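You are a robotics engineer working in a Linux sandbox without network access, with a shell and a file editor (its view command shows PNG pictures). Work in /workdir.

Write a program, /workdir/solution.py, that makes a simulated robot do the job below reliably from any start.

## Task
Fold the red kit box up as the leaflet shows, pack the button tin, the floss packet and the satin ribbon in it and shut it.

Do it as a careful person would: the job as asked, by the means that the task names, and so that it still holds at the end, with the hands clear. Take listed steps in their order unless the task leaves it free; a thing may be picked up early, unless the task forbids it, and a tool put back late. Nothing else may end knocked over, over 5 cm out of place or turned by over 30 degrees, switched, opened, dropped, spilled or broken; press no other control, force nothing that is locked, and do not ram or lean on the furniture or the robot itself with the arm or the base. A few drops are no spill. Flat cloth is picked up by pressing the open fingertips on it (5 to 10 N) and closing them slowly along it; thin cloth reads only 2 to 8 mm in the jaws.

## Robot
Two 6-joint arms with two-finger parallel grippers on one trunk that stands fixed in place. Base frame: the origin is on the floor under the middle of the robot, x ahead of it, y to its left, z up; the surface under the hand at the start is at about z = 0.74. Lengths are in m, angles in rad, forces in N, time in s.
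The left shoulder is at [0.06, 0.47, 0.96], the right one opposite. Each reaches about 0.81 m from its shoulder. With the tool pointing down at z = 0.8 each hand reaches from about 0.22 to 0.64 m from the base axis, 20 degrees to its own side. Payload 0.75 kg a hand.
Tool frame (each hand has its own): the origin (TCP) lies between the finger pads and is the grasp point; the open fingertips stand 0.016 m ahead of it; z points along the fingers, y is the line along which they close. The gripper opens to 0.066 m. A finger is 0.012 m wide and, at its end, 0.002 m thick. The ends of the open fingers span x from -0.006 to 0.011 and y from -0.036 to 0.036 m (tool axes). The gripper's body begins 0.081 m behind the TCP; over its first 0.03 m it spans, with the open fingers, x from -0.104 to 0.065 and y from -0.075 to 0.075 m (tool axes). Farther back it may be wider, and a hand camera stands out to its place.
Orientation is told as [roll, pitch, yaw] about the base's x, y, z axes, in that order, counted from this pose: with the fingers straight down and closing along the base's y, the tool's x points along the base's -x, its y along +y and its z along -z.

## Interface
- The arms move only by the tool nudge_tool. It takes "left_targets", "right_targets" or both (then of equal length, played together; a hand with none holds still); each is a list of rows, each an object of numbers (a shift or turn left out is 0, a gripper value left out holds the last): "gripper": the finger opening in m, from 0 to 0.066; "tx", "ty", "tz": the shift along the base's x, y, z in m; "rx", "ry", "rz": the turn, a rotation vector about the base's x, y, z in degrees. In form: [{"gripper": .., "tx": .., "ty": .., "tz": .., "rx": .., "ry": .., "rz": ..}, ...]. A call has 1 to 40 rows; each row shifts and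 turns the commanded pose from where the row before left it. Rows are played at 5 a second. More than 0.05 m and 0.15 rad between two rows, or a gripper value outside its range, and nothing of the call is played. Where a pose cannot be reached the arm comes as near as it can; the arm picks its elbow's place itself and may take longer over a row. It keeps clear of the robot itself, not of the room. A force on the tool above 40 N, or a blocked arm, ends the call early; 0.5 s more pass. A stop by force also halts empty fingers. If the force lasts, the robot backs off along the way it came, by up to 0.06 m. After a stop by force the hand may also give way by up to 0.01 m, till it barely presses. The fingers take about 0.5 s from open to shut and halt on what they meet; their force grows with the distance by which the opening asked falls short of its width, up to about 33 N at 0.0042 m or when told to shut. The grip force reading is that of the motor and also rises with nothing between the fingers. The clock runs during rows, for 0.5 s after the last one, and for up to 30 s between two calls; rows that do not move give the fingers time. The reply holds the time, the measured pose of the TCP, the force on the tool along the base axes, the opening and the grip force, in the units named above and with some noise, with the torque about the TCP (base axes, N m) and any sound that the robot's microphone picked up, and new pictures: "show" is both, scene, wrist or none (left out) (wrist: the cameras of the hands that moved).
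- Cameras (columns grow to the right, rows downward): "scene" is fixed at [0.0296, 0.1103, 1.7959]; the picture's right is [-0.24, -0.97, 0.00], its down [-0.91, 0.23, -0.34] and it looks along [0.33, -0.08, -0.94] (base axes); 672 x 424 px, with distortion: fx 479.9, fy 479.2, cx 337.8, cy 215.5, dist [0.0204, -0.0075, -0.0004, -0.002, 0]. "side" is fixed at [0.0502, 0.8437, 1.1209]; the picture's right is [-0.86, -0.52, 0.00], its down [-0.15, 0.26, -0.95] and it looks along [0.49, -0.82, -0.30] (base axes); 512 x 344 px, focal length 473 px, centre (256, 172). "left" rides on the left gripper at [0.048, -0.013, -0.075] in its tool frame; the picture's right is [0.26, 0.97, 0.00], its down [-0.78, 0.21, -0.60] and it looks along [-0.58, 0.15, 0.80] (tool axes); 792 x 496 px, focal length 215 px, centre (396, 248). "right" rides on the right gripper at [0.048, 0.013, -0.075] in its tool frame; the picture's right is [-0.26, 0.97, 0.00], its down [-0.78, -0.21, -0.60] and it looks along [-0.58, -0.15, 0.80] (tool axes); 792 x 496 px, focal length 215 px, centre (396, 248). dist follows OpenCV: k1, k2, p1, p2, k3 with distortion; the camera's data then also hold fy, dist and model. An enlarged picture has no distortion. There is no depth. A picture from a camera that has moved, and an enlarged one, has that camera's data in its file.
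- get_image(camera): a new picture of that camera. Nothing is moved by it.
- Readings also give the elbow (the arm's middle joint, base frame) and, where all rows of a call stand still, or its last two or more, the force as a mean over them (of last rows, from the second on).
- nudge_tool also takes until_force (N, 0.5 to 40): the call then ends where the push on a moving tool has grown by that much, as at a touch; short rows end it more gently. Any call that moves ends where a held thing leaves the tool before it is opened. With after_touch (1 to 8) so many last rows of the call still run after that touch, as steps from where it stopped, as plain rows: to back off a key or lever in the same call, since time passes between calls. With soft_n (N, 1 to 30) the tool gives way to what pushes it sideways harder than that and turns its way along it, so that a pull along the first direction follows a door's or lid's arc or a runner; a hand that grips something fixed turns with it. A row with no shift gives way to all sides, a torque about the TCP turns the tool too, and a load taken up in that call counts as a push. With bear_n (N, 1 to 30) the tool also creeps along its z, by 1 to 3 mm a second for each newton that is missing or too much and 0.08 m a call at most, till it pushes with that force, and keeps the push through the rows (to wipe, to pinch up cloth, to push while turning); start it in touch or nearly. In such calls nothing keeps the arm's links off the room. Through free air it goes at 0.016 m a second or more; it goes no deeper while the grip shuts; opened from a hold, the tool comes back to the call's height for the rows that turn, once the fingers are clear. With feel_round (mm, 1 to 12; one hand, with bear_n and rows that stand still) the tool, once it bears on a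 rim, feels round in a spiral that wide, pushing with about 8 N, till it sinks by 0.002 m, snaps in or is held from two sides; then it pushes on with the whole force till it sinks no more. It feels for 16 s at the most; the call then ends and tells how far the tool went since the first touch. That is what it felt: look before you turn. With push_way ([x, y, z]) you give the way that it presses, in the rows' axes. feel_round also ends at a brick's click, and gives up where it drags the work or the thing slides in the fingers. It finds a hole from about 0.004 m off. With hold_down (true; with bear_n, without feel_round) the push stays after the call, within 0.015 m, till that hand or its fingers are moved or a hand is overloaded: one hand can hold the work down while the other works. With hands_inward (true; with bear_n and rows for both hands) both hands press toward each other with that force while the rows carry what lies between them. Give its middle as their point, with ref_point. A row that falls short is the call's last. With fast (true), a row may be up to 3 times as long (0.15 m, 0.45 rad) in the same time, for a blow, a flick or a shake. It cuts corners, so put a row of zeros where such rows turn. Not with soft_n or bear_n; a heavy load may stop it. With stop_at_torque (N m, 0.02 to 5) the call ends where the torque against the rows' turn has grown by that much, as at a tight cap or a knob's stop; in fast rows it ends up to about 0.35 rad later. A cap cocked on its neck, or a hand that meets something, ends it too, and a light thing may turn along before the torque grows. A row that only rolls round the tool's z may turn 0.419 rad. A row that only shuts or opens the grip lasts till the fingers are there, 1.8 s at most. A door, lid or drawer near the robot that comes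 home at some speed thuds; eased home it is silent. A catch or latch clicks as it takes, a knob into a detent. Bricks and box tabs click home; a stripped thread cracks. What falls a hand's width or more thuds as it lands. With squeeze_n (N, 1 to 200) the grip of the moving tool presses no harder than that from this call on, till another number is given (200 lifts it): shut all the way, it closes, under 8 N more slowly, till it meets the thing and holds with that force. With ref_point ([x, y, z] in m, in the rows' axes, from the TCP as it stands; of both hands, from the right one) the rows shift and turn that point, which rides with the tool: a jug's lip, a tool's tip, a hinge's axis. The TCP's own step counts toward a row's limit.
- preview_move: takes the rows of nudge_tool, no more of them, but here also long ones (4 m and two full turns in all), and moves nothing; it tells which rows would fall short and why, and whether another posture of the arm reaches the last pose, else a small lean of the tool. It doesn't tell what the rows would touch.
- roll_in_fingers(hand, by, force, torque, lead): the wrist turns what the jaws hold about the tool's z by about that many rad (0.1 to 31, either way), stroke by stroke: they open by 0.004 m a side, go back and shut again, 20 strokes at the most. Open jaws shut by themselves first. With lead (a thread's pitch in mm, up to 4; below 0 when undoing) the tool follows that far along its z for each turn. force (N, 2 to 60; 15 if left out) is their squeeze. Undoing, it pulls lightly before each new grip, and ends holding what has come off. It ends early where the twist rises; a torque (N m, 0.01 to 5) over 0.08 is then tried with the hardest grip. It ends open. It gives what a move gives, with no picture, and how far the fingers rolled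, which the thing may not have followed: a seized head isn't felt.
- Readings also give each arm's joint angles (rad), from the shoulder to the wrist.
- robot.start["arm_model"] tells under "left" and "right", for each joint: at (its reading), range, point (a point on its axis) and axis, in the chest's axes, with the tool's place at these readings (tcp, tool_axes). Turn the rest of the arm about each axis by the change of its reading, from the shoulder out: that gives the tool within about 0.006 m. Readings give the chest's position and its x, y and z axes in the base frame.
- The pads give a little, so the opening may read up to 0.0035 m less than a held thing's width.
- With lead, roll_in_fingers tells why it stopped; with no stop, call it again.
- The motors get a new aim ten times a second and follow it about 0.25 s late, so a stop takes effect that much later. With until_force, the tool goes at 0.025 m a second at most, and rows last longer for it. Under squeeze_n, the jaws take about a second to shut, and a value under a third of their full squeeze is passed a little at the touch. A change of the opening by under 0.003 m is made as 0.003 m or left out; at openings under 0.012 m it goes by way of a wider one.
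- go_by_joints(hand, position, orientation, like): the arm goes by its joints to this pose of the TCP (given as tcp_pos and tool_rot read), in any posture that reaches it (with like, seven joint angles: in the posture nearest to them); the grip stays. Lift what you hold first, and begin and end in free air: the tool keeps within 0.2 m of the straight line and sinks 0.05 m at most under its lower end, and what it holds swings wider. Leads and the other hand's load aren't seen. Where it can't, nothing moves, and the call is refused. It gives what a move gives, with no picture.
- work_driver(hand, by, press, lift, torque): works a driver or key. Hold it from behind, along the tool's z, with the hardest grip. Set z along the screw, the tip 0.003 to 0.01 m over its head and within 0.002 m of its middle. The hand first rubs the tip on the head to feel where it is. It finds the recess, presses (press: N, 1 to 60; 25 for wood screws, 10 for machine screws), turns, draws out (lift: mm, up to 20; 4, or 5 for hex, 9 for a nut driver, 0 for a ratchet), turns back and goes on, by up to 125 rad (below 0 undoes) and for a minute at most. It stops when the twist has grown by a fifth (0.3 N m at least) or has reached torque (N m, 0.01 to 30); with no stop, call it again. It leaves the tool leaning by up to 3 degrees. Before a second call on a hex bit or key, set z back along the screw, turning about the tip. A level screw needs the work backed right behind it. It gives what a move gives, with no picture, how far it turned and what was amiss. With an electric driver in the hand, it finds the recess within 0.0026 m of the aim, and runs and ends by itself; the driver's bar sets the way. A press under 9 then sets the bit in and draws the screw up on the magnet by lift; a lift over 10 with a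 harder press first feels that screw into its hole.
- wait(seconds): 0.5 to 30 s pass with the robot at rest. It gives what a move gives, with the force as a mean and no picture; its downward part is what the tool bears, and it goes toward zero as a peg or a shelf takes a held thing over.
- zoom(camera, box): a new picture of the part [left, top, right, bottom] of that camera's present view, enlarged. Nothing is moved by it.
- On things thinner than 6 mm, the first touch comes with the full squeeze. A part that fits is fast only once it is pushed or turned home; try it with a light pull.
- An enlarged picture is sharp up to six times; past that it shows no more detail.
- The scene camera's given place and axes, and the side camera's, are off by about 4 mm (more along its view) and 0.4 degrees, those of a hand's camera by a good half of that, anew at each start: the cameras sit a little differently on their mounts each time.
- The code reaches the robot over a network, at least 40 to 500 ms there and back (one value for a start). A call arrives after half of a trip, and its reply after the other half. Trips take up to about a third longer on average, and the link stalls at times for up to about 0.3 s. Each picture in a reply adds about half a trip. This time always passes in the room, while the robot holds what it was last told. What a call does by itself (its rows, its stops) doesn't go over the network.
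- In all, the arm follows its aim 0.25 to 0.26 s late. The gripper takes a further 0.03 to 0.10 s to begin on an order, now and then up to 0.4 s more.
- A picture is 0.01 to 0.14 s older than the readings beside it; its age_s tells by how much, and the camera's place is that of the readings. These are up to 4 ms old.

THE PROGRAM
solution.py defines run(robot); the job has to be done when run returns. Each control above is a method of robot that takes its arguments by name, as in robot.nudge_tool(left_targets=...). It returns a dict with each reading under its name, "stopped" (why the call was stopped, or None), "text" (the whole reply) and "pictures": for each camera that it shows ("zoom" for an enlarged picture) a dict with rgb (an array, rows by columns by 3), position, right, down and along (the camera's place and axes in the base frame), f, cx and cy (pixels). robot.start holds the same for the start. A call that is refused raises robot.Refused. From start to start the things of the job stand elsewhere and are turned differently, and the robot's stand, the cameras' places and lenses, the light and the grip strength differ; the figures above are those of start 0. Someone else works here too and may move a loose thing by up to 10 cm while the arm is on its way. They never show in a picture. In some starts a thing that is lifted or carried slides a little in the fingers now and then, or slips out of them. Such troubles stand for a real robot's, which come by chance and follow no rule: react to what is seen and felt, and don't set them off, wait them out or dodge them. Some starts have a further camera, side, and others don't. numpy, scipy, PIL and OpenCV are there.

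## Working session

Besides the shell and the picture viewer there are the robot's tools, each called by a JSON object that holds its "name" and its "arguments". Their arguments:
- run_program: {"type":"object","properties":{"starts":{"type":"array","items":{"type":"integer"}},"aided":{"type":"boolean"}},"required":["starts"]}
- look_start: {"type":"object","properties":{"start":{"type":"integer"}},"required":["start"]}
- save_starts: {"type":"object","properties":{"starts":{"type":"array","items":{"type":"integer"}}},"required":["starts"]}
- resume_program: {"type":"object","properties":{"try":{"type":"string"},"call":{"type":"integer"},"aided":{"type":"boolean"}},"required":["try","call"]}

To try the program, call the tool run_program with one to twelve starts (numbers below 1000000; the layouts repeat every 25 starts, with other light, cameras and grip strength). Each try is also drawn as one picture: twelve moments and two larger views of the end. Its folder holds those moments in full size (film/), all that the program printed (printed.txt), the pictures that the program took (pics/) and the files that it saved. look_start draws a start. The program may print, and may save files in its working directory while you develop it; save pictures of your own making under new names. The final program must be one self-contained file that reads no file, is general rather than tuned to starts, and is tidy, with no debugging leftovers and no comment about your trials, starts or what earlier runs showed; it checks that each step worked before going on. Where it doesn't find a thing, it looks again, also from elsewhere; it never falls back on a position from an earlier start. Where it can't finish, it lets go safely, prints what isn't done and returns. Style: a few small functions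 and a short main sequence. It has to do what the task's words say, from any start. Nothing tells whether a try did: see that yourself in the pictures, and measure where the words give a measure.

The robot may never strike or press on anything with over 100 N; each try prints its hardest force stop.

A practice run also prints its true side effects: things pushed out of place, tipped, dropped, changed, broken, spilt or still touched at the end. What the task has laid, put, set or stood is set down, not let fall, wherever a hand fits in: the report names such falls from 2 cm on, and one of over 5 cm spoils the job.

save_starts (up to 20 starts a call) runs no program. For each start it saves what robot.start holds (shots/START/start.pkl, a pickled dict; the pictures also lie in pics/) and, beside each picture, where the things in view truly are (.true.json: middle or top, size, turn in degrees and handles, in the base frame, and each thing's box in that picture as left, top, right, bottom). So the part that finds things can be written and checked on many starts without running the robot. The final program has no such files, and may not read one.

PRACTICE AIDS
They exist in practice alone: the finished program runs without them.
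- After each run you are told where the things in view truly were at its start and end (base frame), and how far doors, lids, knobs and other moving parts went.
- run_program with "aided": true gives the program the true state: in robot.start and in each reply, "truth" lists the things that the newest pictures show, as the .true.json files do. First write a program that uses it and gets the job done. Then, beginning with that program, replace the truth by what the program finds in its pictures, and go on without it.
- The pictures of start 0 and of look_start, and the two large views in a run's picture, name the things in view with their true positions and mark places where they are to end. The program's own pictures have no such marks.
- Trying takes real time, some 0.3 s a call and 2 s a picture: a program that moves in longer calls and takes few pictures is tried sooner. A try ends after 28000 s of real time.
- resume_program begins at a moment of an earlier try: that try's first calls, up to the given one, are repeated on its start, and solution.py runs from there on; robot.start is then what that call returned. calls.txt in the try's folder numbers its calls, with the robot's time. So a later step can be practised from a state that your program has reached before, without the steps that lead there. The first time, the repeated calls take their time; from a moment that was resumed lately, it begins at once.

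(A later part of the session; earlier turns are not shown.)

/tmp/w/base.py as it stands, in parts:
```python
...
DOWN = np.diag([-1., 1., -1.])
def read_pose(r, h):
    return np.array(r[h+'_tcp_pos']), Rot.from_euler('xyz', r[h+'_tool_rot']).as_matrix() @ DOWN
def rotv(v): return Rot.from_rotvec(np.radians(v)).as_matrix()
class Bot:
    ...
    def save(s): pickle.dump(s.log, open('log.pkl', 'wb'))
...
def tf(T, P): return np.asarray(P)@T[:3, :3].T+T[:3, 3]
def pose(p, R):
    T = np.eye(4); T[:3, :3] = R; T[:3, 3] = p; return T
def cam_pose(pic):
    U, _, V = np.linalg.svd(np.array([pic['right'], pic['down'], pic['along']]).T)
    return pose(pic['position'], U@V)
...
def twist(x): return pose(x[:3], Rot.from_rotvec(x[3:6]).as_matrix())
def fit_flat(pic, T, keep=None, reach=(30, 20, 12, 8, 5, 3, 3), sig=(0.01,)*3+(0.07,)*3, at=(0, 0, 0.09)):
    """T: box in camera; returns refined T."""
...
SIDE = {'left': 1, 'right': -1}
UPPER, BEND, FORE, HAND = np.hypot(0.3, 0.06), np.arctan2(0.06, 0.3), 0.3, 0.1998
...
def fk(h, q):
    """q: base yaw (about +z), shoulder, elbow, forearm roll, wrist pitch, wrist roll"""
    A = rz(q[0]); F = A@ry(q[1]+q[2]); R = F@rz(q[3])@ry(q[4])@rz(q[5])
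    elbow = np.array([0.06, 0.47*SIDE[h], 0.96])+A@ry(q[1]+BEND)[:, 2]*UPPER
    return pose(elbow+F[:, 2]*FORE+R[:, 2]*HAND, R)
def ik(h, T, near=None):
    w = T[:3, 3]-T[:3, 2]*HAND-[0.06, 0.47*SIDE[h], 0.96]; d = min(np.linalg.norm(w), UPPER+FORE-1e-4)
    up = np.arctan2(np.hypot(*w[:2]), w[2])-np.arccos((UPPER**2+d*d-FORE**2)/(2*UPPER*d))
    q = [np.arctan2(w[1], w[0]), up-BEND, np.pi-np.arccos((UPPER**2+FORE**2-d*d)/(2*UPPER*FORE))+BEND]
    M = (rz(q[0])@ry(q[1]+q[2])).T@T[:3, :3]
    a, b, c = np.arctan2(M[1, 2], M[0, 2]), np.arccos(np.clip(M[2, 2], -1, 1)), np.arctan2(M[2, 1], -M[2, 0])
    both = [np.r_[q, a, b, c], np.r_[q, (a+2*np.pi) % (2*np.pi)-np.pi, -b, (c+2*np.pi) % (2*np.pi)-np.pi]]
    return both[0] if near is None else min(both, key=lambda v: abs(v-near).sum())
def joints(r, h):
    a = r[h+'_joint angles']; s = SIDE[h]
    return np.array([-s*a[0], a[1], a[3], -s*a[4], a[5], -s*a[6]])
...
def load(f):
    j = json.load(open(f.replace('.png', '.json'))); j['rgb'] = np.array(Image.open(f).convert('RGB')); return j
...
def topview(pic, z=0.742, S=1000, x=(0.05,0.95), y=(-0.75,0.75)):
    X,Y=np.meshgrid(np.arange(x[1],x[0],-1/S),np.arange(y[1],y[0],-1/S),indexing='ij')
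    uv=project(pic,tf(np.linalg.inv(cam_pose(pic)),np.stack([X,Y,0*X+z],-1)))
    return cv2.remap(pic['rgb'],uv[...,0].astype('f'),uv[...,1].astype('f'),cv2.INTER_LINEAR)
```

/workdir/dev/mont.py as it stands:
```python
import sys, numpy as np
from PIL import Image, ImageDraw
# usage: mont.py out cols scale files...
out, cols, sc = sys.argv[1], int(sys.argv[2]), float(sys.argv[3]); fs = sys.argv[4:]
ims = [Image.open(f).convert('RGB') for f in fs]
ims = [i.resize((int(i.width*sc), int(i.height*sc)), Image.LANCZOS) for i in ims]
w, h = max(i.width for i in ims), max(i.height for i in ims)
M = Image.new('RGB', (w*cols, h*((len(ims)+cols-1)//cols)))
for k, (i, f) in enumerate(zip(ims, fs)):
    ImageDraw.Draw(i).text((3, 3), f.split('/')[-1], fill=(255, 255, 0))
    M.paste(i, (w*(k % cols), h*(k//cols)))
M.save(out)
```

```bash
cd /workdir; cat > /tmp/w/cal4.py <<'E'
exec(open('/tmp/w/base.py').read())
np.set_printoptions(precision=0, suppress=True, linewidth=200, formatter={'float':lambda x:'%6.2f'%x})
def jac(h,q):
    T=fk(h,q); J=[]
    for j in range(6):
        U=fk(h,q+np.eye(6)[j]*1e-6); J.append(np.r_[U[:3,3]-T[:3,3],Rot.from_matrix(U[:3,:3]@T[:3,:3].T).as_rotvec()]/1e-6)
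    return np.array(J).T
import matplotlib
E
sed -i '$d' /tmp/w/cal4.py; cat >> /tmp/w/cal4.py <<'E'
for st in (0,1,6):
    truth, data = pickle.load(open(f'/workdir/runs/011_start{st}/cal.pkl','rb'))
    S=pickle.load(open(f'/workdir/shots/{st}/start.pkl','rb'))
    for h in SIDE:
        D=[d for d in data if d[0]==h]
        p0,R0=read_pose(S,h); Q=np.array([joints(d[3],h) for d in D])
        tau=np.array([jac(h,q).T@np.r_[d[3][h+'_wrist_force'],d[3][h+'_wrist_torque']] for d,q in zip(D,Q)])
        g=np.array([[0,np.sin(q[1]+BEND),np.sin(q[1]+q[2]),0,0,0] for q in Q]); 
        def errs(x):
            out=[]
            for d in D:
                T=fk(h,d[2]); T=pose(T[:3,3]+x[:3],T[:3,:3]@R0.T@DOWN)
                out.append(joints(d[3],h)-ik(h,T,d[2]))
            return np.array(out)
        def f(x):
            r=errs(x)-tau*x[3:9]; r[:,1]-=x[9]+x[10]*g[:,1]+x[11]*g[:,2]; r[:,2]-=x[12]+x[13]*g[:,2]; r[:,4]-=x[14]; return r
        x=least_squares(lambda x:np.r_[f(x).ravel(),x[[9,12]]*.3],np.zeros(15),x_scale=0.01).x
        print(st,h,'off',x[:3]*1e3,'c',x[3:9]*1e3,'g',x[9:]*1e3,'\n    res',f(x).std(0)*1e3,'tau sd',tau.std(0),'mean',tau.mean(0))
E
python3 /tmp/w/cal4.py
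```

```text
0 left off [  0.80   0.32   9.84] c [  4.06   4.25   2.79   5.29  -0.40  55.12] g [ 15.44 -55.93  52.33   0.58  -0.50  -1.23] 
    res [  5.76   8.24   2.99   4.02   5.21   3.85] tau sd [  0.48   0.81   1.86   0.19   1.33   0.08] mean [  0.02   0.55   0.33  -0.03   0.12  -0.00]
0 right off [  0.04  -1.65  12.67] c [  7.08   2.62   3.35  -4.00  -0.68  44.07] g [ 47.76 -16.85  -8.14  -5.07   6.39  -3.25] 
    res [  4.87  10.93   4.98   3.93   4.16   4.33] tau sd [  0.49   0.99   2.36   0.17   1.63   0.07] mean [  0.29   0.57   0.34  -0.05   0.13   0.03]
1 left off [  0.50  -0.12   8.88] c [  3.85   1.75   3.79   6.42  -1.43  67.49] g [ 11.06 -64.23  61.03  -1.20   8.48  -0.56] 
    res [  5.05   8.65   4.73   5.21   4.62   4.15] tau sd [  0.60   0.64   2.21   0.21   1.53   0.08] mean [  0.12   0.47   0.38  -0.04   0.21  -0.00]
1 right off [  1.12  -0.58  11.68] c [ 10.59   3.87   2.13  -4.87   0.58  48.57] g [ 42.82 -15.63  -4.06  -3.67   7.56  -4.72] 
    res [  5.23  10.32   4.66   3.70   4.82   4.48] tau sd [  0.29   0.75   2.10   0.16   1.48   0.07] mean [  0.21   0.56   0.25  -0.04   0.07   0.03]
6 left off [  1.54  -2.33   9.99] c [  1.16  -0.00   2.86   4.37  -0.45  54.32] g [  3.86 -73.24  74.20 -27.46  44.07  -3.78] 
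    res [  4.47   8.21   8.39   5.27   5.66   4.99] tau sd [  0.54   0.90   2.26   0.20   1.52   0.09] mean [  0.09   0.49   0.23  -0.08   0.08  -0.02]
6 right off [  0.73   0.37   9.97] c [  7.10   4.58   2.93   6.11  -0.89  47.53] g [ 45.00 -29.82  -5.00  -3.01  14.10  -3.45] 
    res [  5.60  10.58   4.77   4.22   4.08   4.61] tau sd [  0.40   0.77   2.13   0.16   1.57   0.08] mean [  0.19   0.58   0.38  -0.07   0.20   0.02]
```

```bash
cd /workdir; cat > /tmp/w/cal5.py <<'E'
exec(open('/tmp/w/base.py').read())
np.set_printoptions(precision=0, suppress=True, linewidth=200, formatter={'float':lambda x:'%6.1f'%x})
ALL=[]
for st in (0,1,6):
    truth, data = pickle.load(open(f'/workdir/runs/011_start{st}/cal.pkl','rb'))
    S=pickle.load(open(f'/workdir/shots/{st}/start.pkl','rb'))
    for h in SIDE: ALL.append((h,S,[d for d in data if d[0]==h]))
def grav(h,q):
    T=fk(h,q); u=np.array([np.cos(q[0]),np.sin(q[0]),0]); hz=T[:3,2]@u
    return np.sin(q[1]+BEND),np.sin(q[1]+q[2]),hz
def res(x,show=False):
    out=[]
    for k,(h,S,D) in enumerate(ALL):
        p0,R0=read_pose(S,h); off=x[3*k:3*k+3]; y=x[18:]; rr=[]
        for d in D:
            T=fk(h,d[2]); T=pose(T[:3,3]+off,T[:3,:3]@R0.T@DOWN)
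            q=joints(d[3],h); e=q-ik(h,T,d[2]); g=grav(h,q)
            e-=y[:6]*np.clip((d[2]-d[1])/0.02,-1,1)
            e[1]-=y[6]*g[0]+y[7]*g[1]+y[8]*g[2]; e[2]-=y[9]*g[1]+y[10]*g[2]; e[4]-=y[11]*g[2]
            rr.append(e)
        out+=rr
        if show:
            q=joints(S,h); g=grav(h,q); b=np.zeros(6); b[1]=y[6]*g[0]+y[7]*g[1]+y[8]*g[2]; b[2]=y[9]*g[1]+y[10]*g[2]
            T=pose(p0+off,DOWN)
            print(h,'off',off*1e3,'res',np.std(rr,0)*1e3,np.mean(rr,0)*1e3,'start e',(q-ik(h,T,q))*1e3,'bias',b[1:3]*1e3, (p0+off)*1e3)
    return np.array(out)
x=least_squares(lambda x:res(x).ravel(),np.zeros(30),x_scale=0.01).x
res(x,True); print(x[18:]*1e3)
E
python3 /tmp/w/cal5.py
```

```text
left off [   0.7   -0.1    9.6] res [   2.3    6.4    3.7    3.3    4.3    3.2] [  -1.2   -1.0   -1.3   -2.5   -1.1    2.2] start e [   0.0   19.7    3.9   -2.0   -2.2    4.0] bias [  26.6    2.8] [ 470.5  296.4  981.1]
right off [   0.5   -1.1   10.7] res [   1.5    4.4    4.3    2.7    3.4    3.5] [   1.8    0.8   -0.1   -0.5   -0.1   -4.3] start e [   2.1   21.9    4.2    2.0   -0.7   -4.9] bias [  27.0    2.9] [ 335.3 -111.5 1041.9]
left off [  -0.2    0.5    9.3] res [   2.0    6.3    4.7    5.0    3.8    4.5] [  -1.4    0.0   -0.3   -1.7    0.1    3.1] start e [   1.7   16.6   10.4   -2.0   -5.6    4.7] bias [  25.8    2.9] [ 306.4  177.6 1069.4]
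right off [   1.6   -0.3    9.4] res [   1.9    4.6    4.2    2.6    3.8    3.4] [   2.3    0.8    0.6    0.1   -0.3   -3.7] start e [   3.2   17.4    6.4    0.0   -2.4   -2.8] bias [  26.4    2.8] [ 328.2 -133.5  997.4]
left off [   0.1   -1.5   10.2] res [   2.5    5.8    7.0    4.5    5.6    4.6] [  -0.0   -0.6   -0.2    0.4   -0.9    3.5] start e [   2.3   18.6    9.5    2.0   -3.6    5.3] bias [  26.6    2.9] [ 377.6  175.7 1012.8]
right off [   0.5   -0.6    9.4] res [   1.8    4.6    3.6    3.7    3.5    3.5] [   1.9    0.4    1.2   -1.6   -0.2   -1.7] start e [   1.1   19.4    3.7    0.0   -0.7   -3.9] bias [  26.5    2.9] [ 376.6 -181.5 1014.7]
[  -5.9  -11.3   -7.6   -3.0   -2.5   -5.0    5.2   24.5    6.1    2.9    1.3    4.8]
```

```bash
cd /workdir; cat > /tmp/w/cal6.py <<'E'
exec(open('/tmp/w/base.py').read())
np.set_printoptions(precision=0, suppress=True, linewidth=200, formatter={'float':lambda x:'%6.1f'%x})
OUT={}
for st in (0,1,6):
    truth, data = pickle.load(open(f'/workdir/runs/011_start{st}/cal.pkl','rb'))
    t=[t for t in truth if t['name']=='red kit box'][0]; B=pose([*t['centre'][:2],0.7408],rotv([0,0,t['yaw']]))
    for d in data:
        h=d[0]; pic=dict(d[4]); pic['rgb']=cv2.imdecode(pic['rgb'],1); C=cam_pose(pic)
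        T,a,n,e=fit_flat(pic,np.linalg.inv(C)@B,sig=(0.02,)*3+(0.1,)*3)
        Ct=B@np.linalg.inv(T)
        OUT.setdefault((st,h),[]).append((joints(d[3],h),d[2]-d[1],pose(*read_pose(d[3],h)),C,Ct,a,n,e))
        if st==0: print(h,a,n,round(e,2),(Ct[:3,3]-C[:3,3])*1e3,np.degrees(Rot.from_matrix(Ct[:3,:3]@C[:3,:3].T).as_rotvec()))
pickle.dump(OUT,open('/tmp/w/pnp.pkl','wb'))
E
python3 /tmp/w/cal6.py
```

```text
left 208 208 0.06 [   5.7    1.6    3.5] [   1.1    0.2    1.5]
left 178 178 0.05 [   5.9    2.1    3.6] [   1.1    0.4    1.4]
left 383 383 0.09 [   5.4    3.2    2.1] [   0.8    0.9    1.2]
left 398 398 0.08 [   5.5    3.2    2.1] [   0.9    1.0    1.2]
left 157 157 0.05 [   1.0    4.1   -1.7] [   0.4    1.0    0.8]
left 146 146 0.06 [   1.8    3.9   -1.6] [   0.5    1.1    1.0]
left 443 443 0.08 [   1.6    3.7   -0.3] [   0.8    1.7    0.2]
left 428 428 0.08 [   1.9    3.6   -0.2] [   0.9    1.7    0.2]
left 128 128 0.05 [   5.9    3.3    2.5] [   1.4   -0.2    1.3]
left 105 105 0.06 [   6.6    3.6    3.2] [   1.1   -0.4    1.3]
left 353 353 0.07 [   5.5    2.5    3.9] [   0.8   -0.5    1.5]
left 338 338 0.06 [   5.8    2.4    4.0] [   1.0   -0.3    1.4]
left 506 507 0.09 [   2.8    0.1    1.3] [   1.2    2.1    0.5]
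left 499 500 0.08 [   2.5    0.1    1.2] [   1.0    2.1    0.3]
left 256 257 0.06 [   3.4    2.6   -0.3] [   0.5    1.9    0.2]
left 265 265 0.05 [   4.1    2.8    0.3] [   0.6    1.9    0.3]
left 454 457 0.08 [   2.9    0.7    1.4] [   1.2    1.7    0.9]
left 390 390 0.07 [   3.2    0.6    0.7] [   1.0    2.0    0.7]
left 422 422 0.06 [   3.6    1.8    0.9] [   0.9    1.8    0.9]
left 425 425 0.06 [   3.7    2.0    0.8] [   0.8    1.9    0.8]
left 145 145 0.06 [   2.8    4.5    2.1] [   0.9    0.4    1.3]
left 122 122 0.05 [   3.7    3.9    1.9] [   0.9    0.8    1.5]
left 386 386 0.06 [   4.1    0.7    2.2] [   1.6    0.8    1.3]
left 387 388 0.08 [   3.9    0.7    2.0] [   1.4    0.8    1.4]
left 215 215 0.05 [   3.7    5.3    1.7] [   1.3   -0.6    1.2]
left 225 225 0.06 [   3.7    5.1    1.8] [   1.3   -0.5    1.2]
right 368 369 0.05 [  -1.1    2.5   -2.9] [   1.5    1.4   -3.4]
right 389 389 0.04 [  -1.1    2.0   -3.1] [   1.5    1.5   -3.4]
right 341 343 0.07 [   1.7    2.0   -2.7] [   1.7    1.6   -3.7]
right 292 292 0.06 [   2.2    1.7   -3.0] [   1.7    1.6   -3.7]
right 378 378 0.07 [  -1.1   -0.8   -3.4] [   1.5    1.5   -2.4]
right 362 363 0.07 [  -1.3   -0.4   -2.9] [   1.5    1.4   -2.4]
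right 370 370 0.08 [   7.1   -2.9    0.5] [   1.4    2.2   -3.3]
right 381 382 0.06 [   7.4   -2.6    0.6] [   1.4    2.3   -3.2]
right 327 329 0.07 [   5.9   -2.0    0.3] [   1.1    2.2   -3.2]
right 331 338 0.07 [   5.7   -1.4    0.8] [   0.9    2.1   -3.3]
right 305 307 0.08 [   0.3    1.6   -2.6] [   1.5    2.3   -3.6]
right 311 313 0.07 [   0.1    1.4   -2.8] [   1.5    2.2   -3.6]
right 325 326 0.06 [  -1.0   -2.8   -6.2] [   1.9    1.5   -3.8]
right 321 321 0.06 [  -1.5   -2.5   -6.3] [   1.8    1.6   -3.8]
right 267 270 0.06 [  -0.8    1.9   -1.3] [   1.5    2.6   -3.3]
right 271 272 0.07 [  -0.7    1.3   -1.4] [   1.4    2.8   -3.3]
right 313 320 0.06 [   5.9   -0.2    0.3] [   1.5    1.8   -3.2]
right 240 244 0.07 [   6.2   -0.9   -0.2] [   1.6    1.8   -3.2]
right 343 343 0.07 [   2.8    1.7   -1.3] [   1.6    1.9   -3.4]
right 345 345 0.07 [   2.6    1.6   -1.7] [   1.6    1.8   -3.5]
right 274 274 0.07 [   3.4    3.3    2.6] [   1.6    2.3   -2.8]
right 285 285 0.06 [   2.4    3.1    2.0] [   1.7    2.2   -2.8]
right 205 206 0.05 [   5.2   -1.6   -0.6] [   1.6    1.6   -3.4]
right 263 264 0.06 [   5.2   -1.6   -0.6] [   1.6    1.7   -3.4]
right 330 331 0.08 [   3.0    1.2   -0.2] [   1.4    2.3   -3.0]
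right 331 332 0.08 [   3.2    1.4    0.2] [   1.4    2.4   -3.0]
```

```bash
cd /workdir; cat > /tmp/w/cal7.py <<'E'
exec(open('/tmp/w/base.py').read())
np.set_printoptions(precision=0, suppress=True, linewidth=200, formatter={'float':lambda x:'%6.1f'%x})
OUT=pickle.load(open('/tmp/w/pnp.pkl','rb'))
def grav(h,q):
    T=fk(h,q); u=np.array([np.cos(q[0]),np.sin(q[0]),0]); hz=T[:3,2]@u
    return np.sin(q[1]+BEND),np.sin(q[1]+q[2]),hz
for mode in (0,1,2):
  print('mode',mode)
  for (st,h),D in OUT.items():
    D=[d for d in D if d[5]>140 and d[5]>0.9*d[6]]
    def f(x):
        o=[]
        for q,dq,Tr,C,Ct,a,n,e in D:
            d=x[:6].copy(); g=grav(h,q)
            if mode>0: d[1]+=x[15]*g[0]+x[16]*g[1]; d[2]+=x[17]*g[1]; d[4]+=x[18]*g[2]
            if mode>1: d+=x[19:25]*np.clip(dq/0.02,-1,1)
            M=fk(h,q+d)@np.linalg.inv(fk(h,q))@Tr@twist(x[6:12])@np.linalg.inv(Tr)@C
            Cw=twist(np.r_[x[12:14],0,0,0,x[14]])@Ct
            # compare at the point where the optical axis meets the table
            P=np.array([0,0,0.13])
            o.append(np.r_[(tf(M,P)-tf(Cw,P))*1e3,Rot.from_matrix(M[:3,:3]@Cw[:3,:3].T).as_rotvec()*1e3/5])
        return np.array(o)
    sig=np.r_[[0.03]*6,[0.003]*3,[0.006]*3,0.0005,0.0005,0.001,[0.01]*10]
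    x=least_squares(lambda x:np.r_[f(x).ravel()/0.4,x/sig],np.zeros(25),x_scale=sig).x
    print(st,h[0],len(D),'dq',x[:6]*1e3,'cam',x[6:12]*1e3,'res',f(x).std(0)*[1,1,1,5,5,5]); 
    if mode: print('      ',x[15:19]*1e3,x[19:]*1e3)
E
python3 /tmp/w/cal7.py
```

```text
mode 0
0 l 23 dq [   3.2   -1.8    3.0    8.6   27.6  -23.0] cam [  -1.0    2.6   -0.1    7.9   -2.4   -1.1] res [   0.3    0.2    0.2    2.0    1.5    1.2]
0 r 26 dq [ -12.3   -2.5   -2.4   44.4    7.2   25.7] cam [  -3.3   -0.6    3.9   -2.9   -1.7    1.5] res [   0.3    0.3    0.5    1.8    1.4    1.1]
1 l 25 dq [  -7.6    4.2    2.8   63.5   38.6   20.0] cam [  -1.7    1.4    0.0   -2.1   -1.2    1.5] res [   0.4    0.9    0.8    2.0    3.2    1.8]
1 r 26 dq [   2.2   -0.3    2.3   -6.6   -4.3   34.0] cam [   0.5   -0.9   -0.0    5.6    2.2    1.2] res [   0.3    0.2    0.4    0.9    1.1    0.7]
6 l 26 dq [ -14.8   -0.8    1.2   19.7  -35.9  -35.0] cam [  -4.1    2.2    5.0    2.3   -1.6   -1.8] res [   0.4    0.5    0.3    1.7    2.4    1.7]
6 r 26 dq [   2.1    2.0   -6.2    4.9    2.2  -42.5] cam [  -2.1   -2.9    0.1   -5.0    3.2   -1.6] res [   0.3    0.3    0.4    1.8    1.6    1.2]
mode 1
0 l 23 dq [   3.2   -2.4    1.8    8.6   27.7  -22.9] cam [  -1.0    2.6   -0.1    7.8   -2.4   -1.1] res [   0.3    0.2    0.2    2.0    1.5    1.2]
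       [  -2.3    2.4    1.1    0.5] [   0.0    0.0    0.0    0.0    0.0    0.0]
0 r 26 dq [ -12.3   -0.7   -3.4   44.5    6.6   25.9] cam [  -3.3   -0.6    3.9   -2.9   -1.8    1.5] res [   0.4    0.2    0.5    1.5    1.5    1.2]
       [   3.3   -5.4    2.7   -2.8] [   0.0    0.0    0.0    0.0    0.0    0.0]
1 l 25 dq [  -8.2   10.4   11.9   64.1   39.0   19.5] cam [  -1.7    1.4   -0.2   -1.6   -1.4    1.2] res [   0.5    0.8    0.8    2.0    2.9    1.7]
       [   8.3  -11.7  -12.0   -5.7] [   0.0    0.0    0.0    0.0    0.0    0.0]
1 r 26 dq [   2.0   -0.8   -0.1   -6.6   -4.8   34.0] cam [   0.5   -0.8   -0.0    5.5    2.3    1.2] res [   0.2    0.2    0.4    1.0    1.1    0.7]
       [   1.0   -0.8    3.8   -0.5] [   0.0    0.0    0.0    0.0    0.0    0.0]
6 l 26 dq [ -14.8    6.5   -8.6   19.6  -36.7  -35.3] cam [  -4.1    2.3    4.9    2.2   -1.5   -1.7] res [   0.4    0.5    0.3    1.7    2.4    1.6]
       [  -0.8   -8.4   12.8   -0.2] [   0.0    0.0    0.0    0.0    0.0    0.0]
6 r 26 dq [   2.0    0.3   -8.0    5.0    1.5  -42.1] cam [  -2.1   -2.8    0.0   -5.1    3.1   -1.7] res [   0.2    0.3    0.4    1.5    1.8    1.3]
       [   1.9   -0.5    4.2   -3.0] [   0.0    0.0    0.0    0.0    0.0    0.0]
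mode 2
0 l 23 dq [   3.2   -2.6   -0.2    8.6   27.9  -22.7] cam [  -1.0    2.6   -0.2    7.9   -2.4   -1.1] res [   0.3    0.2    0.2    2.0    1.4    1.3]
       [  -3.3    3.9    2.7    0.5] [  -0.3    0.1    0.4   -0.3    0.1   -0.5]
0 r 26 dq [ -12.6   -0.0   -1.8   44.9    6.7   25.5] cam [  -3.3   -0.6    3.9   -2.6   -1.8    1.4] res [   0.3    0.2    0.5    1.5    1.4    1.2]
       [   2.9   -5.6    0.5   -2.7] [  -0.2    0.1   -0.3   -0.2    0.1    0.1]
1 l 25 dq [  -8.5    9.7   10.8   64.7   39.3   19.7] cam [  -1.8    1.4   -0.4   -1.1   -1.4    1.0] res [   0.5    0.7    0.7    1.8    2.8    1.9]
       [   2.5   -4.8  -12.8   -6.3] [  -0.9    0.8    0.3    0.5    0.1   -0.2]
1 r 26 dq [   2.0   -0.5   -1.0   -6.7   -4.8   34.1] cam [   0.5   -0.8   -0.0    5.5    2.3    1.2] res [   0.3    0.2    0.4    1.0    1.0    0.7]
       [   0.7   -0.8    4.9   -0.2] [  -0.1    0.0    0.1   -0.1    0.0    0.2]
6 l 26 dq [ -14.7    6.6   -7.5   19.4  -36.8  -35.3] cam [  -4.1    2.3    4.9    2.0   -1.5   -1.7] res [   0.5    0.5    0.3    1.7    2.4    1.7]
       [   0.3   -9.9   12.3   -0.0] [   0.3   -0.1   -0.2   -0.1   -0.2   -0.2]
6 r 26 dq [   2.0   -0.3   -5.2    5.4    1.6  -42.4] cam [  -2.1   -2.8    0.1   -4.8    3.1   -1.6] res [   0.2    0.3    0.4    1.4    1.7    1.3]
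       [   2.5   -0.3    0.8   -3.9] [   0.1   -0.1   -0.5   -0.1   -0.1   -0.0]
```

```bash
cd /workdir; python3 - <<'E'
import json,glob
j=json.load(open(sorted(glob.glob('shots/0/pics/*scene*.true.json'))[0]))
for t in (j if isinstance(j,list) else j.get('things',j)): print(t)
for s in range(12):
    seen={}
    for f in glob.glob(f'shots/{s}/pics/*.true.json'):
        j=json.load(open(f))
        for t in (j if isinstance(j,list) else j['things']):
            if not t['name'].startswith('red kit box '): seen[t['name']]=t
    print(s,' | '.join(f"{n[:7]} {t.get('centre',t.get('top'))} {t.get('yaw')}" for n,t in sorted(seen.items()) if 'goal' not in n))
E
ls -la --time-style=full-iso runs/011_start*/printed.txt runs/010_start0/printed.txt; tail -2 runs/011_start0/calls.txt | cut -c1-200
```

```text
{'name': 'red kit box', 'centre': [0.405, 0.036, 0.741], 'size': [0.162, 0.169, 0.002], 'yaw': 175.0, 'tilt': 0, 'foot_top_z': [0.74, 0.742], 'box': [294, 179, 375, 254]}
{'name': 'button tin', 'centre': [0.358, 0.318, 0.749], 'size': [0.07, 0.042, 0.018], 'yaw': 24.0, 'tilt': 0, 'foot_top_z': [0.74, 0.758], 'box': [200, 244, 233, 279]}
{'name': 'red kit box inside', 'top': [0.405, 0.035, 0.742], 'size': [0.136, 0.136], 'yaw': 175.0}
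{'name': 'floss packet', 'centre': [0.544, 0.387, 0.749], 'size': [0.085, 0.036, 0.018], 'yaw': -134.0, 'tilt': 0, 'foot_top_z': [0.74, 0.758], 'box': [155, 183, 195, 210]}
{'name': 'satin ribbon', 'centre': [0.414, -0.467, 0.749], 'size': [0.05, 0.05, 0.018], 'yaw': -1.0, 'tilt': 0, 'foot_top_z': [0.74, 0.758], 'box': [523, 161, 546, 174]}
{'name': 'red kit box inner wall', 'centre': [0.42, 0.202, 0.741], 'handles': [[0.421, 0.22, 0.741]], 'moves': 'turns', 'axis': [1.0, -0.09, 0.0], 'pivot': [0.418, 0.177, 0.741], 'now': -0.0, 'shut_open': [90.0, 0.0], 'box': [249, 193, 277, 259]}
{'name': 'red kit box wall top', 'centre': [0.417, 0.174, 0.741], 'moves': 'turns', 'axis': [1.0, -0.09, 0.0], 'pivot': [0.417, 0.172, 0.741], 'now': -0.0, 'shut_open': [90.0, 0.0], 'box': [270, 193, 280, 256]}
{'name': 'red kit box front wall', 'centre': [0.415, 0.146, 0.741], 'moves': 'turns', 'axis': [1.0, -0.09, 0.0], 'pivot': [0.413, 0.12, 0.741], 'now': -0.0, 'shut_open': [90.0, 0.0], 'box': [272, 189, 303, 257]}
{'name': 'red kit box left front ear', 'centre': [0.521, 0.138, 0.741], 'handles': [[0.513, 0.161, 0.741]], 'moves': 'turns', 'axis': [1.0, -0.09, 0.0], 'pivot': [0.52, 0.108, 0.741], 'now': -0.0, 'shut_open': [90.0, 0.0], 'box': [267, 170, 294, 192]}
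{'name': 'red kit box right back ear', 'centre': [0.289, -0.064, 0.741], 'handles': [[0.292, -0.086, 0.741]], 'moves': 'turns', 'axis': [-1.0, 0.09, 0.0], 'pivot': [0.291, -0.037, 0.741], 'now': 0.0, 'shut_open': [90.0, 0.0], 'box': [375, 240, 402, 264]}
{'name': 'red kit box back wall', 'centre': [0.396, -0.074, 0.741], 'moves': 'turns', 'axis': [-1.0, 0.09, 0.0], 'pivot': [0.398, -0.048, 0.741], 'now': -0.0, 'shut_open': [90.0, 0.0], 'box': [363, 176, 398, 242]}
{'name': 'red kit box right lid wing', 'centre': [0.288, -0.176, 0.741], 'handles': [[0.271, -0.187, 0.741]], 'moves': 'turns', 'axis': [0.09, 1.0, 0.0], 'pivot': [0.309, -0.175, 0.741], 'now': 0.0, 'shut_open': [90.0, 0.0], 'box': [400, 227, 464, 252]}
{'name': 'red kit box lid', 'centre': [0.386, -0.181, 0.741], 'moves': 'turns', 'axis': [-1.0, 0.09, 0.0], 'pivot': [0.393, -0.1, 0.741], 'now': 0.0, 'shut_open': [90.0, 0.0], 'box': [385, 166, 466, 238]}
{'name': 'red kit box right front ear', 'centre': [0.309, 0.156, 0.741], 'handles': [[0.315, 0.179, 0.741]], 'moves': 'turns', 'axis': [1.0, -0.09, 0.0], 'pivot': [0.305, 0.127, 0.741], 'now': -0.0, 'shut_open': [90.0, 0.0], 'box': [277, 255, 307, 278]}
{'name': 'red kit box right side', 'centre': [0.299, 0.045, 0.741], 'moves': 'turns', 'axis': [0.09, 1.0, 0.0], 'pivot': [0.325, 0.043, 0.741], 'now': -0.0, 'shut_open': [90.0, 0.0], 'box': [303, 242, 379, 276]}
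{'name': 'red kit box left lid wing', 'centre': [0.484, -0.193, 0.741], 'handles': [[0.499, -0.207, 0.741]], 'moves': 'turns', 'axis': [-0.09, -1.0, 0.0], 'pivot': [0.464, -0.188, 0.741], 'now': 0.0, 'shut_open': [90.0, 0.0], 'box': [387, 158, 442, 176]}
0 button  [0.358, 0.318, 0.749] 24.0 | floss p [0.544, 0.387, 0.749] -134.0 | red kit [0.405, 0.036, 0.741] 175.0 | satin r [0.414, -0.467, 0.749] -1.0
1 button  [0.603, 0.357, 0.749] 53.0 | floss p [0.401, 0.294, 0.749] -65.0 | red kit [0.461, 0.03, 0.741] -174.0 | satin r [0.402, -0.429, 0.749] -56.0
2 button  [0.514, 0.343, 0.749] -37.0 | floss p [0.376, 0.35, 0.749] -64.0 | red kit [0.369, 0.084, 0.741] 161.0 | satin r [0.601, -0.417, 0.749] -30.0
3 button  [0.6, 0.381, 0.751] 104.0 | floss p [0.718, 0.427, 0.749] -29.0 | red kit [0.502, 0.2, 0.741] 161.0 | satin r [0.455, -0.302, 0.749] -123.0
4 button  [0.624, 0.294, 0.75] 162.0 | floss p [0.367, 0.383, 0.749] 165.0 | red kit [0.46, 0.158, 0.741] 160.0 | satin r [0.441, -0.321, 0.749] 167.0
5 button  [0.322, 0.495, 0.749] 65.0 | floss p [0.47, 0.531, 0.749] 169.0 | red kit [0.452, 0.09, 0.741] 4.0 | satin r [0.466, -0.221, 0.749] 75.0
6 button  [0.654, 0.322, 0.749] 73.0 | floss p [0.349, 0.343, 0.749] 29.0 | red kit [0.443, -0.066, 0.741] 5.0 | satin r [0.47, -0.402, 0.749] 156.0
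7 button  [0.623, 0.314, 0.749] -178.0 | floss p [0.489, 0.352, 0.749] -9.0 | red kit [0.459, 0.079, 0.741] -176.0 | satin r [0.565, -0.452, 0.749] 145.0
8 button  [0.32, 0.353, 0.749] 16.0 | floss p [0.385, 0.513, 0.749] -75.0 | red kit [0.357, 0.119, 0.741] -40.0 | satin r [0.573, -0.221, 0.749] 169.0
9 button  [0.652, 0.386, 0.749] 138.0 | floss p [0.439, 0.378, 0.749] 170.0 | red kit [0.436, -0.056, 0.741] 11.0 | satin r [0.473, -0.321, 0.749] -15.0
10 button  [0.686, 0.218, 0.749] -99.0 | floss p [0.6, 0.321, 0.749] -133.0 | red kit [0.483, 0.045, 0.741] -174.0 | satin r [0.487, -0.374, 0.749] -15.0
11 button  [0.302, 0.509, 0.749] -132.0 | floss p [0.311, 0.43, 0.749] 3.0 | red kit [0.436, 0.205, 0.741] 169.0 | satin r [0.435, -0.315, 0.749] -163.0
-rw-r--r-- 1 agent agent 4087 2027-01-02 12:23:27.617027162 +0000 runs/010_start0/printed.txt
-rw-r--r-- 1 agent agent    0 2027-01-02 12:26:15.981964519 +0000 runs/011_start0/printed.txt
-rw-r--r-- 1 agent agent    0 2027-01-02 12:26:15.837961236 +0000 runs/011_start1/printed.txt
-rw-r--r-- 1 agent agent    0 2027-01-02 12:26:16.085034268 +0000 runs/011_start6/printed.txt
106 178.8 s get_image
107 183.7 s nudge_tool
```

```bash
cd /workdir; ls pics shots/0/pics start0 start0/pics runs/011_start0; python3 dev/mont.py /tmp/a.png 4 0.6 $(for s in 0 1 2 3 4 5 6 7 8 9 10 11; do ls shots/$s/pics/*scene.png; done)
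```

```text
pics:

runs/011_start0:
cal.pkl
calls.txt
film
film.png
pics
printed.txt
solution.py

shots/0/pics:
000_left.json
000_left.png
000_left.true.json
000_right.json
000_right.png
000_right.true.json
000_scene.json
000_scene.png
000_scene.true.json
000_side.json
000_side.png
000_side.true.json

start0:
pics

start0/pics:
000_left.json
000_left.png
000_right.json
000_right.png
000_scene.json
000_scene.png
000_side.json
000_side.png
```

View /tmp/a.png

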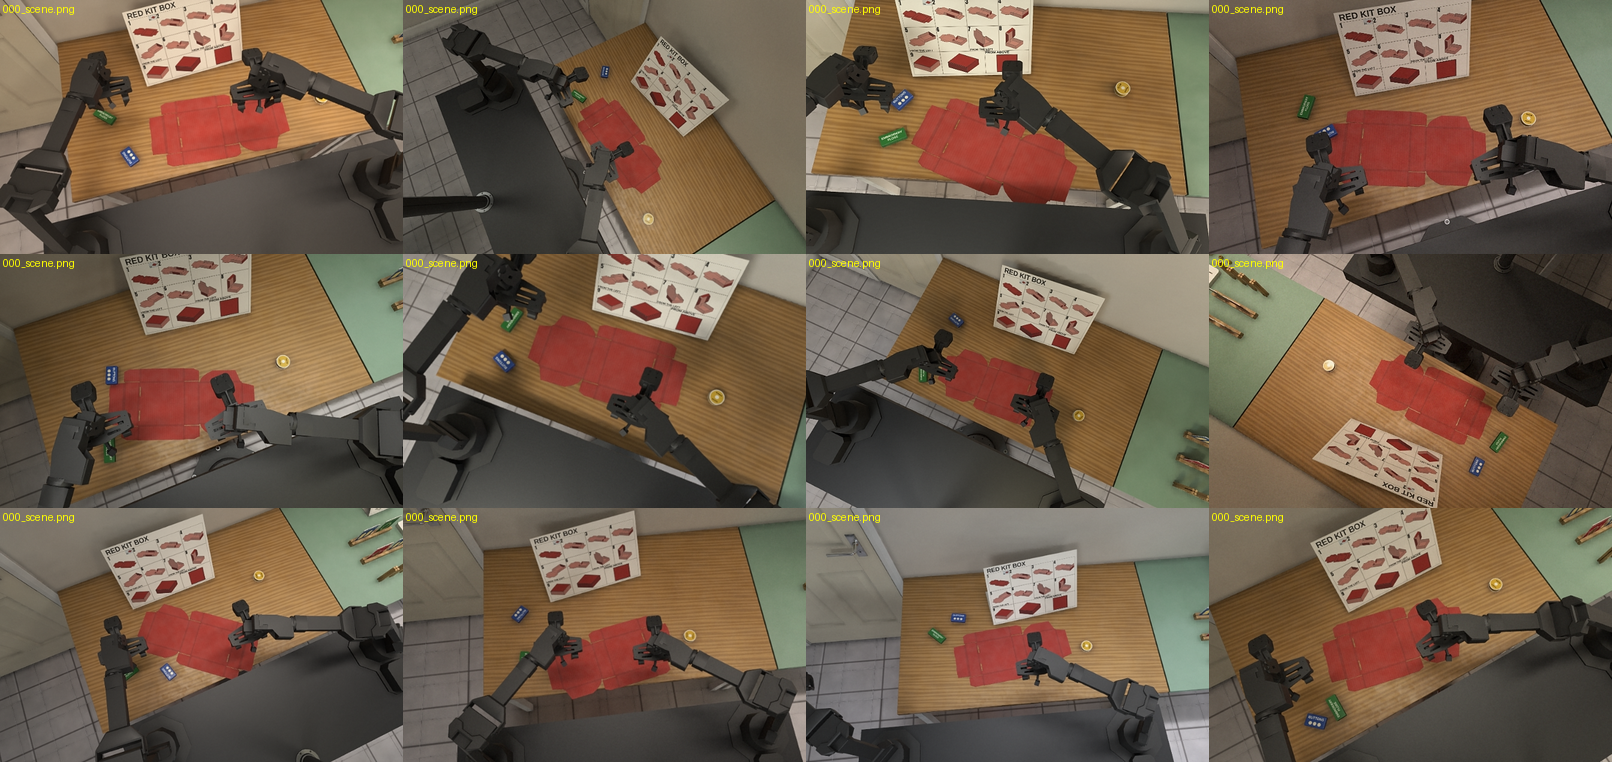

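```bash
cd /workdir; cat > /tmp/w/top.py <<'E'
exec(open('/tmp/w/base.py').read())
ims=[]
for s in range(12):
    pic=load(f'/workdir/shots/{s}/pics/000_scene.png'); im=topview(pic,S=400,x=(0.1,0.95),y=(-0.65,0.65)).copy()
    for x in np.arange(0.2,0.9,0.1):
        r=int(round((0.95-x)*400)); cv2.line(im,(0,r),(im.shape[1],r),(0,255,255),1); cv2.putText(im,'%.1f'%x,(2,r-2),0,0.35,(255,255,0))
    cv2.line(im,(260,0),(260,400),(0,255,255),1); cv2.putText(im,str(s),(490,20),0,0.6,(255,255,0))
    ims.append(im)
Image.fromarray(np.vstack([np.hstack(ims[i:i+3]) for i in (0,3,6,9)])).save('/tmp/a.png')
E
python3 /tmp/w/top.py
```

```text
(no output)
```

View /tmp/a.png

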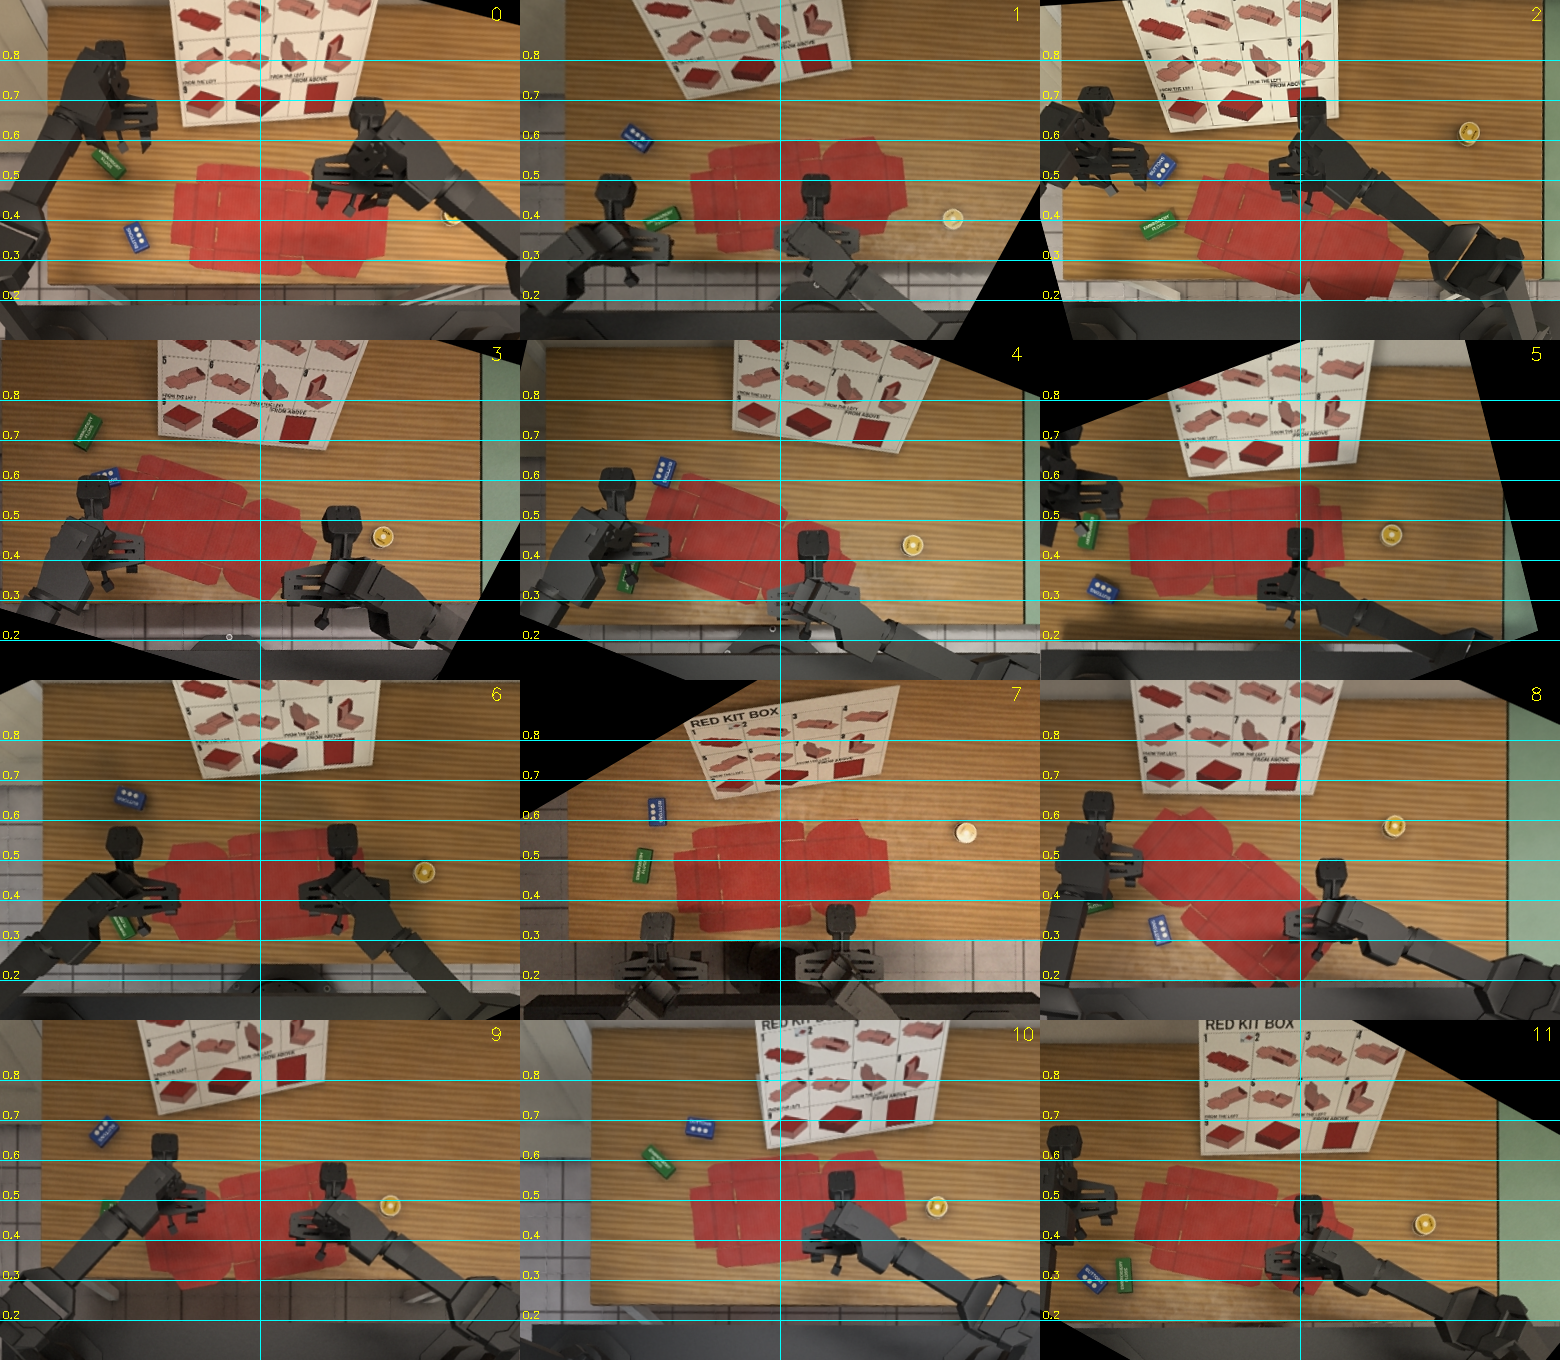

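```bash
cd /workdir; ls runs/009_start0/pics/*.png runs/008_start0/pics/*.png | tr '\n' ' '; grep TRUTH runs/008_start0/printed.txt runs/009_start0/printed.txt | cut -c1-150
```

```text
runs/008_start0/pics/000_left.png runs/008_start0/pics/000_right.png runs/008_start0/pics/000_scene.png runs/008_start0/pics/000_side.png runs/008_start0/pics/002_left.png runs/008_start0/pics/004_left.png runs/008_start0/pics/009_left.png runs/008_start0/pics/013_left.png runs/008_start0/pics/014_left.png runs/008_start0/pics/016_left.png runs/008_start0/pics/019_left.png runs/008_start0/pics/023_left.png runs/008_start0/pics/028_left.png runs/008_start0/pics/029_left.png runs/008_start0/pics/031_left.png runs/008_start0/pics/034_left.png runs/008_start0/pics/038_left.png runs/008_start0/pics/042_left.png runs/008_start0/pics/043_left.png runs/008_start0/pics/046_left.png runs/008_start0/pics/048_left.png runs/008_start0/pics/053_left.png runs/008_start0/pics/056_left.png runs/008_start0/pics/057_left.png runs/008_start0/pics/060_left.png runs/008_start0/pics/062_left.png runs/008_start0/pics/067_left.png runs/008_start0/pics/071_left.png runs/008_start0/pics/072_left.png runs/008_start0/pics/074_left.png runs/008_start0/pics/077_left.png runs/008_start0/pics/081_left.png runs/008_start0/pics/086_left.png runs/008_start0/pics/087_left.png runs/008_start0/pics/089_left.png runs/009_start0/pics/000_left.png runs/009_start0/pics/000_right.png runs/009_start0/pics/000_scene.png runs/009_start0/pics/000_side.png runs/009_start0/pics/002_right.png runs/009_start0/pics/003_left.png runs/009_start0/pics/008_left.png runs/009_start0/pics/013_left.png runs/009_start0/pics/015_left.png runs/009_start0/pics/016_left.png runs/009_start0/pics/017_left.png runs/009_start0/pics/019_left.png runs/009_start0/pics/020_left.png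 runs/009_start0/pics/021_left.png runs/009_start0/pics/022_left.png runs/009_start0/pics/024_left.png 
```

```bash
cd /workdir; ls runs/006_start0/pics/*.png runs/007_start0/pics/*.png | tr '\n' ' '; python3 dev/mont.py /tmp/a.png 2 1 runs/009_start0/pics/0{02_right,16_left,19_left,24_left}.png
```

```text
runs/006_start0/pics/000_left.png runs/006_start0/pics/000_right.png runs/006_start0/pics/000_scene.png runs/006_start0/pics/000_side.png runs/006_start0/pics/002_left.png runs/006_start0/pics/004_left.png runs/006_start0/pics/009_left.png runs/006_start0/pics/010_left.png runs/006_start0/pics/011_left.png runs/006_start0/pics/012_left.png runs/006_start0/pics/014_left.png runs/006_start0/pics/015_left.png runs/006_start0/pics/016_left.png runs/006_start0/pics/018_side.png runs/006_start0/pics/019_left.png runs/007_start0/pics/000_left.png runs/007_start0/pics/000_right.png runs/007_start0/pics/000_scene.png runs/007_start0/pics/000_side.png runs/007_start0/pics/002_left.png runs/007_start0/pics/004_left.png runs/007_start0/pics/009_left.png runs/007_start0/pics/013_zoom.png runs/007_start0/pics/015_zoom.png runs/007_start0/pics/017_zoom.png runs/007_start0/pics/019_zoom.png runs/007_start0/pics/022_zoom.png runs/007_start0/pics/024_zoom.png runs/007_start0/pics/025_left.png runs/007_start0/pics/026_left.png 
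```

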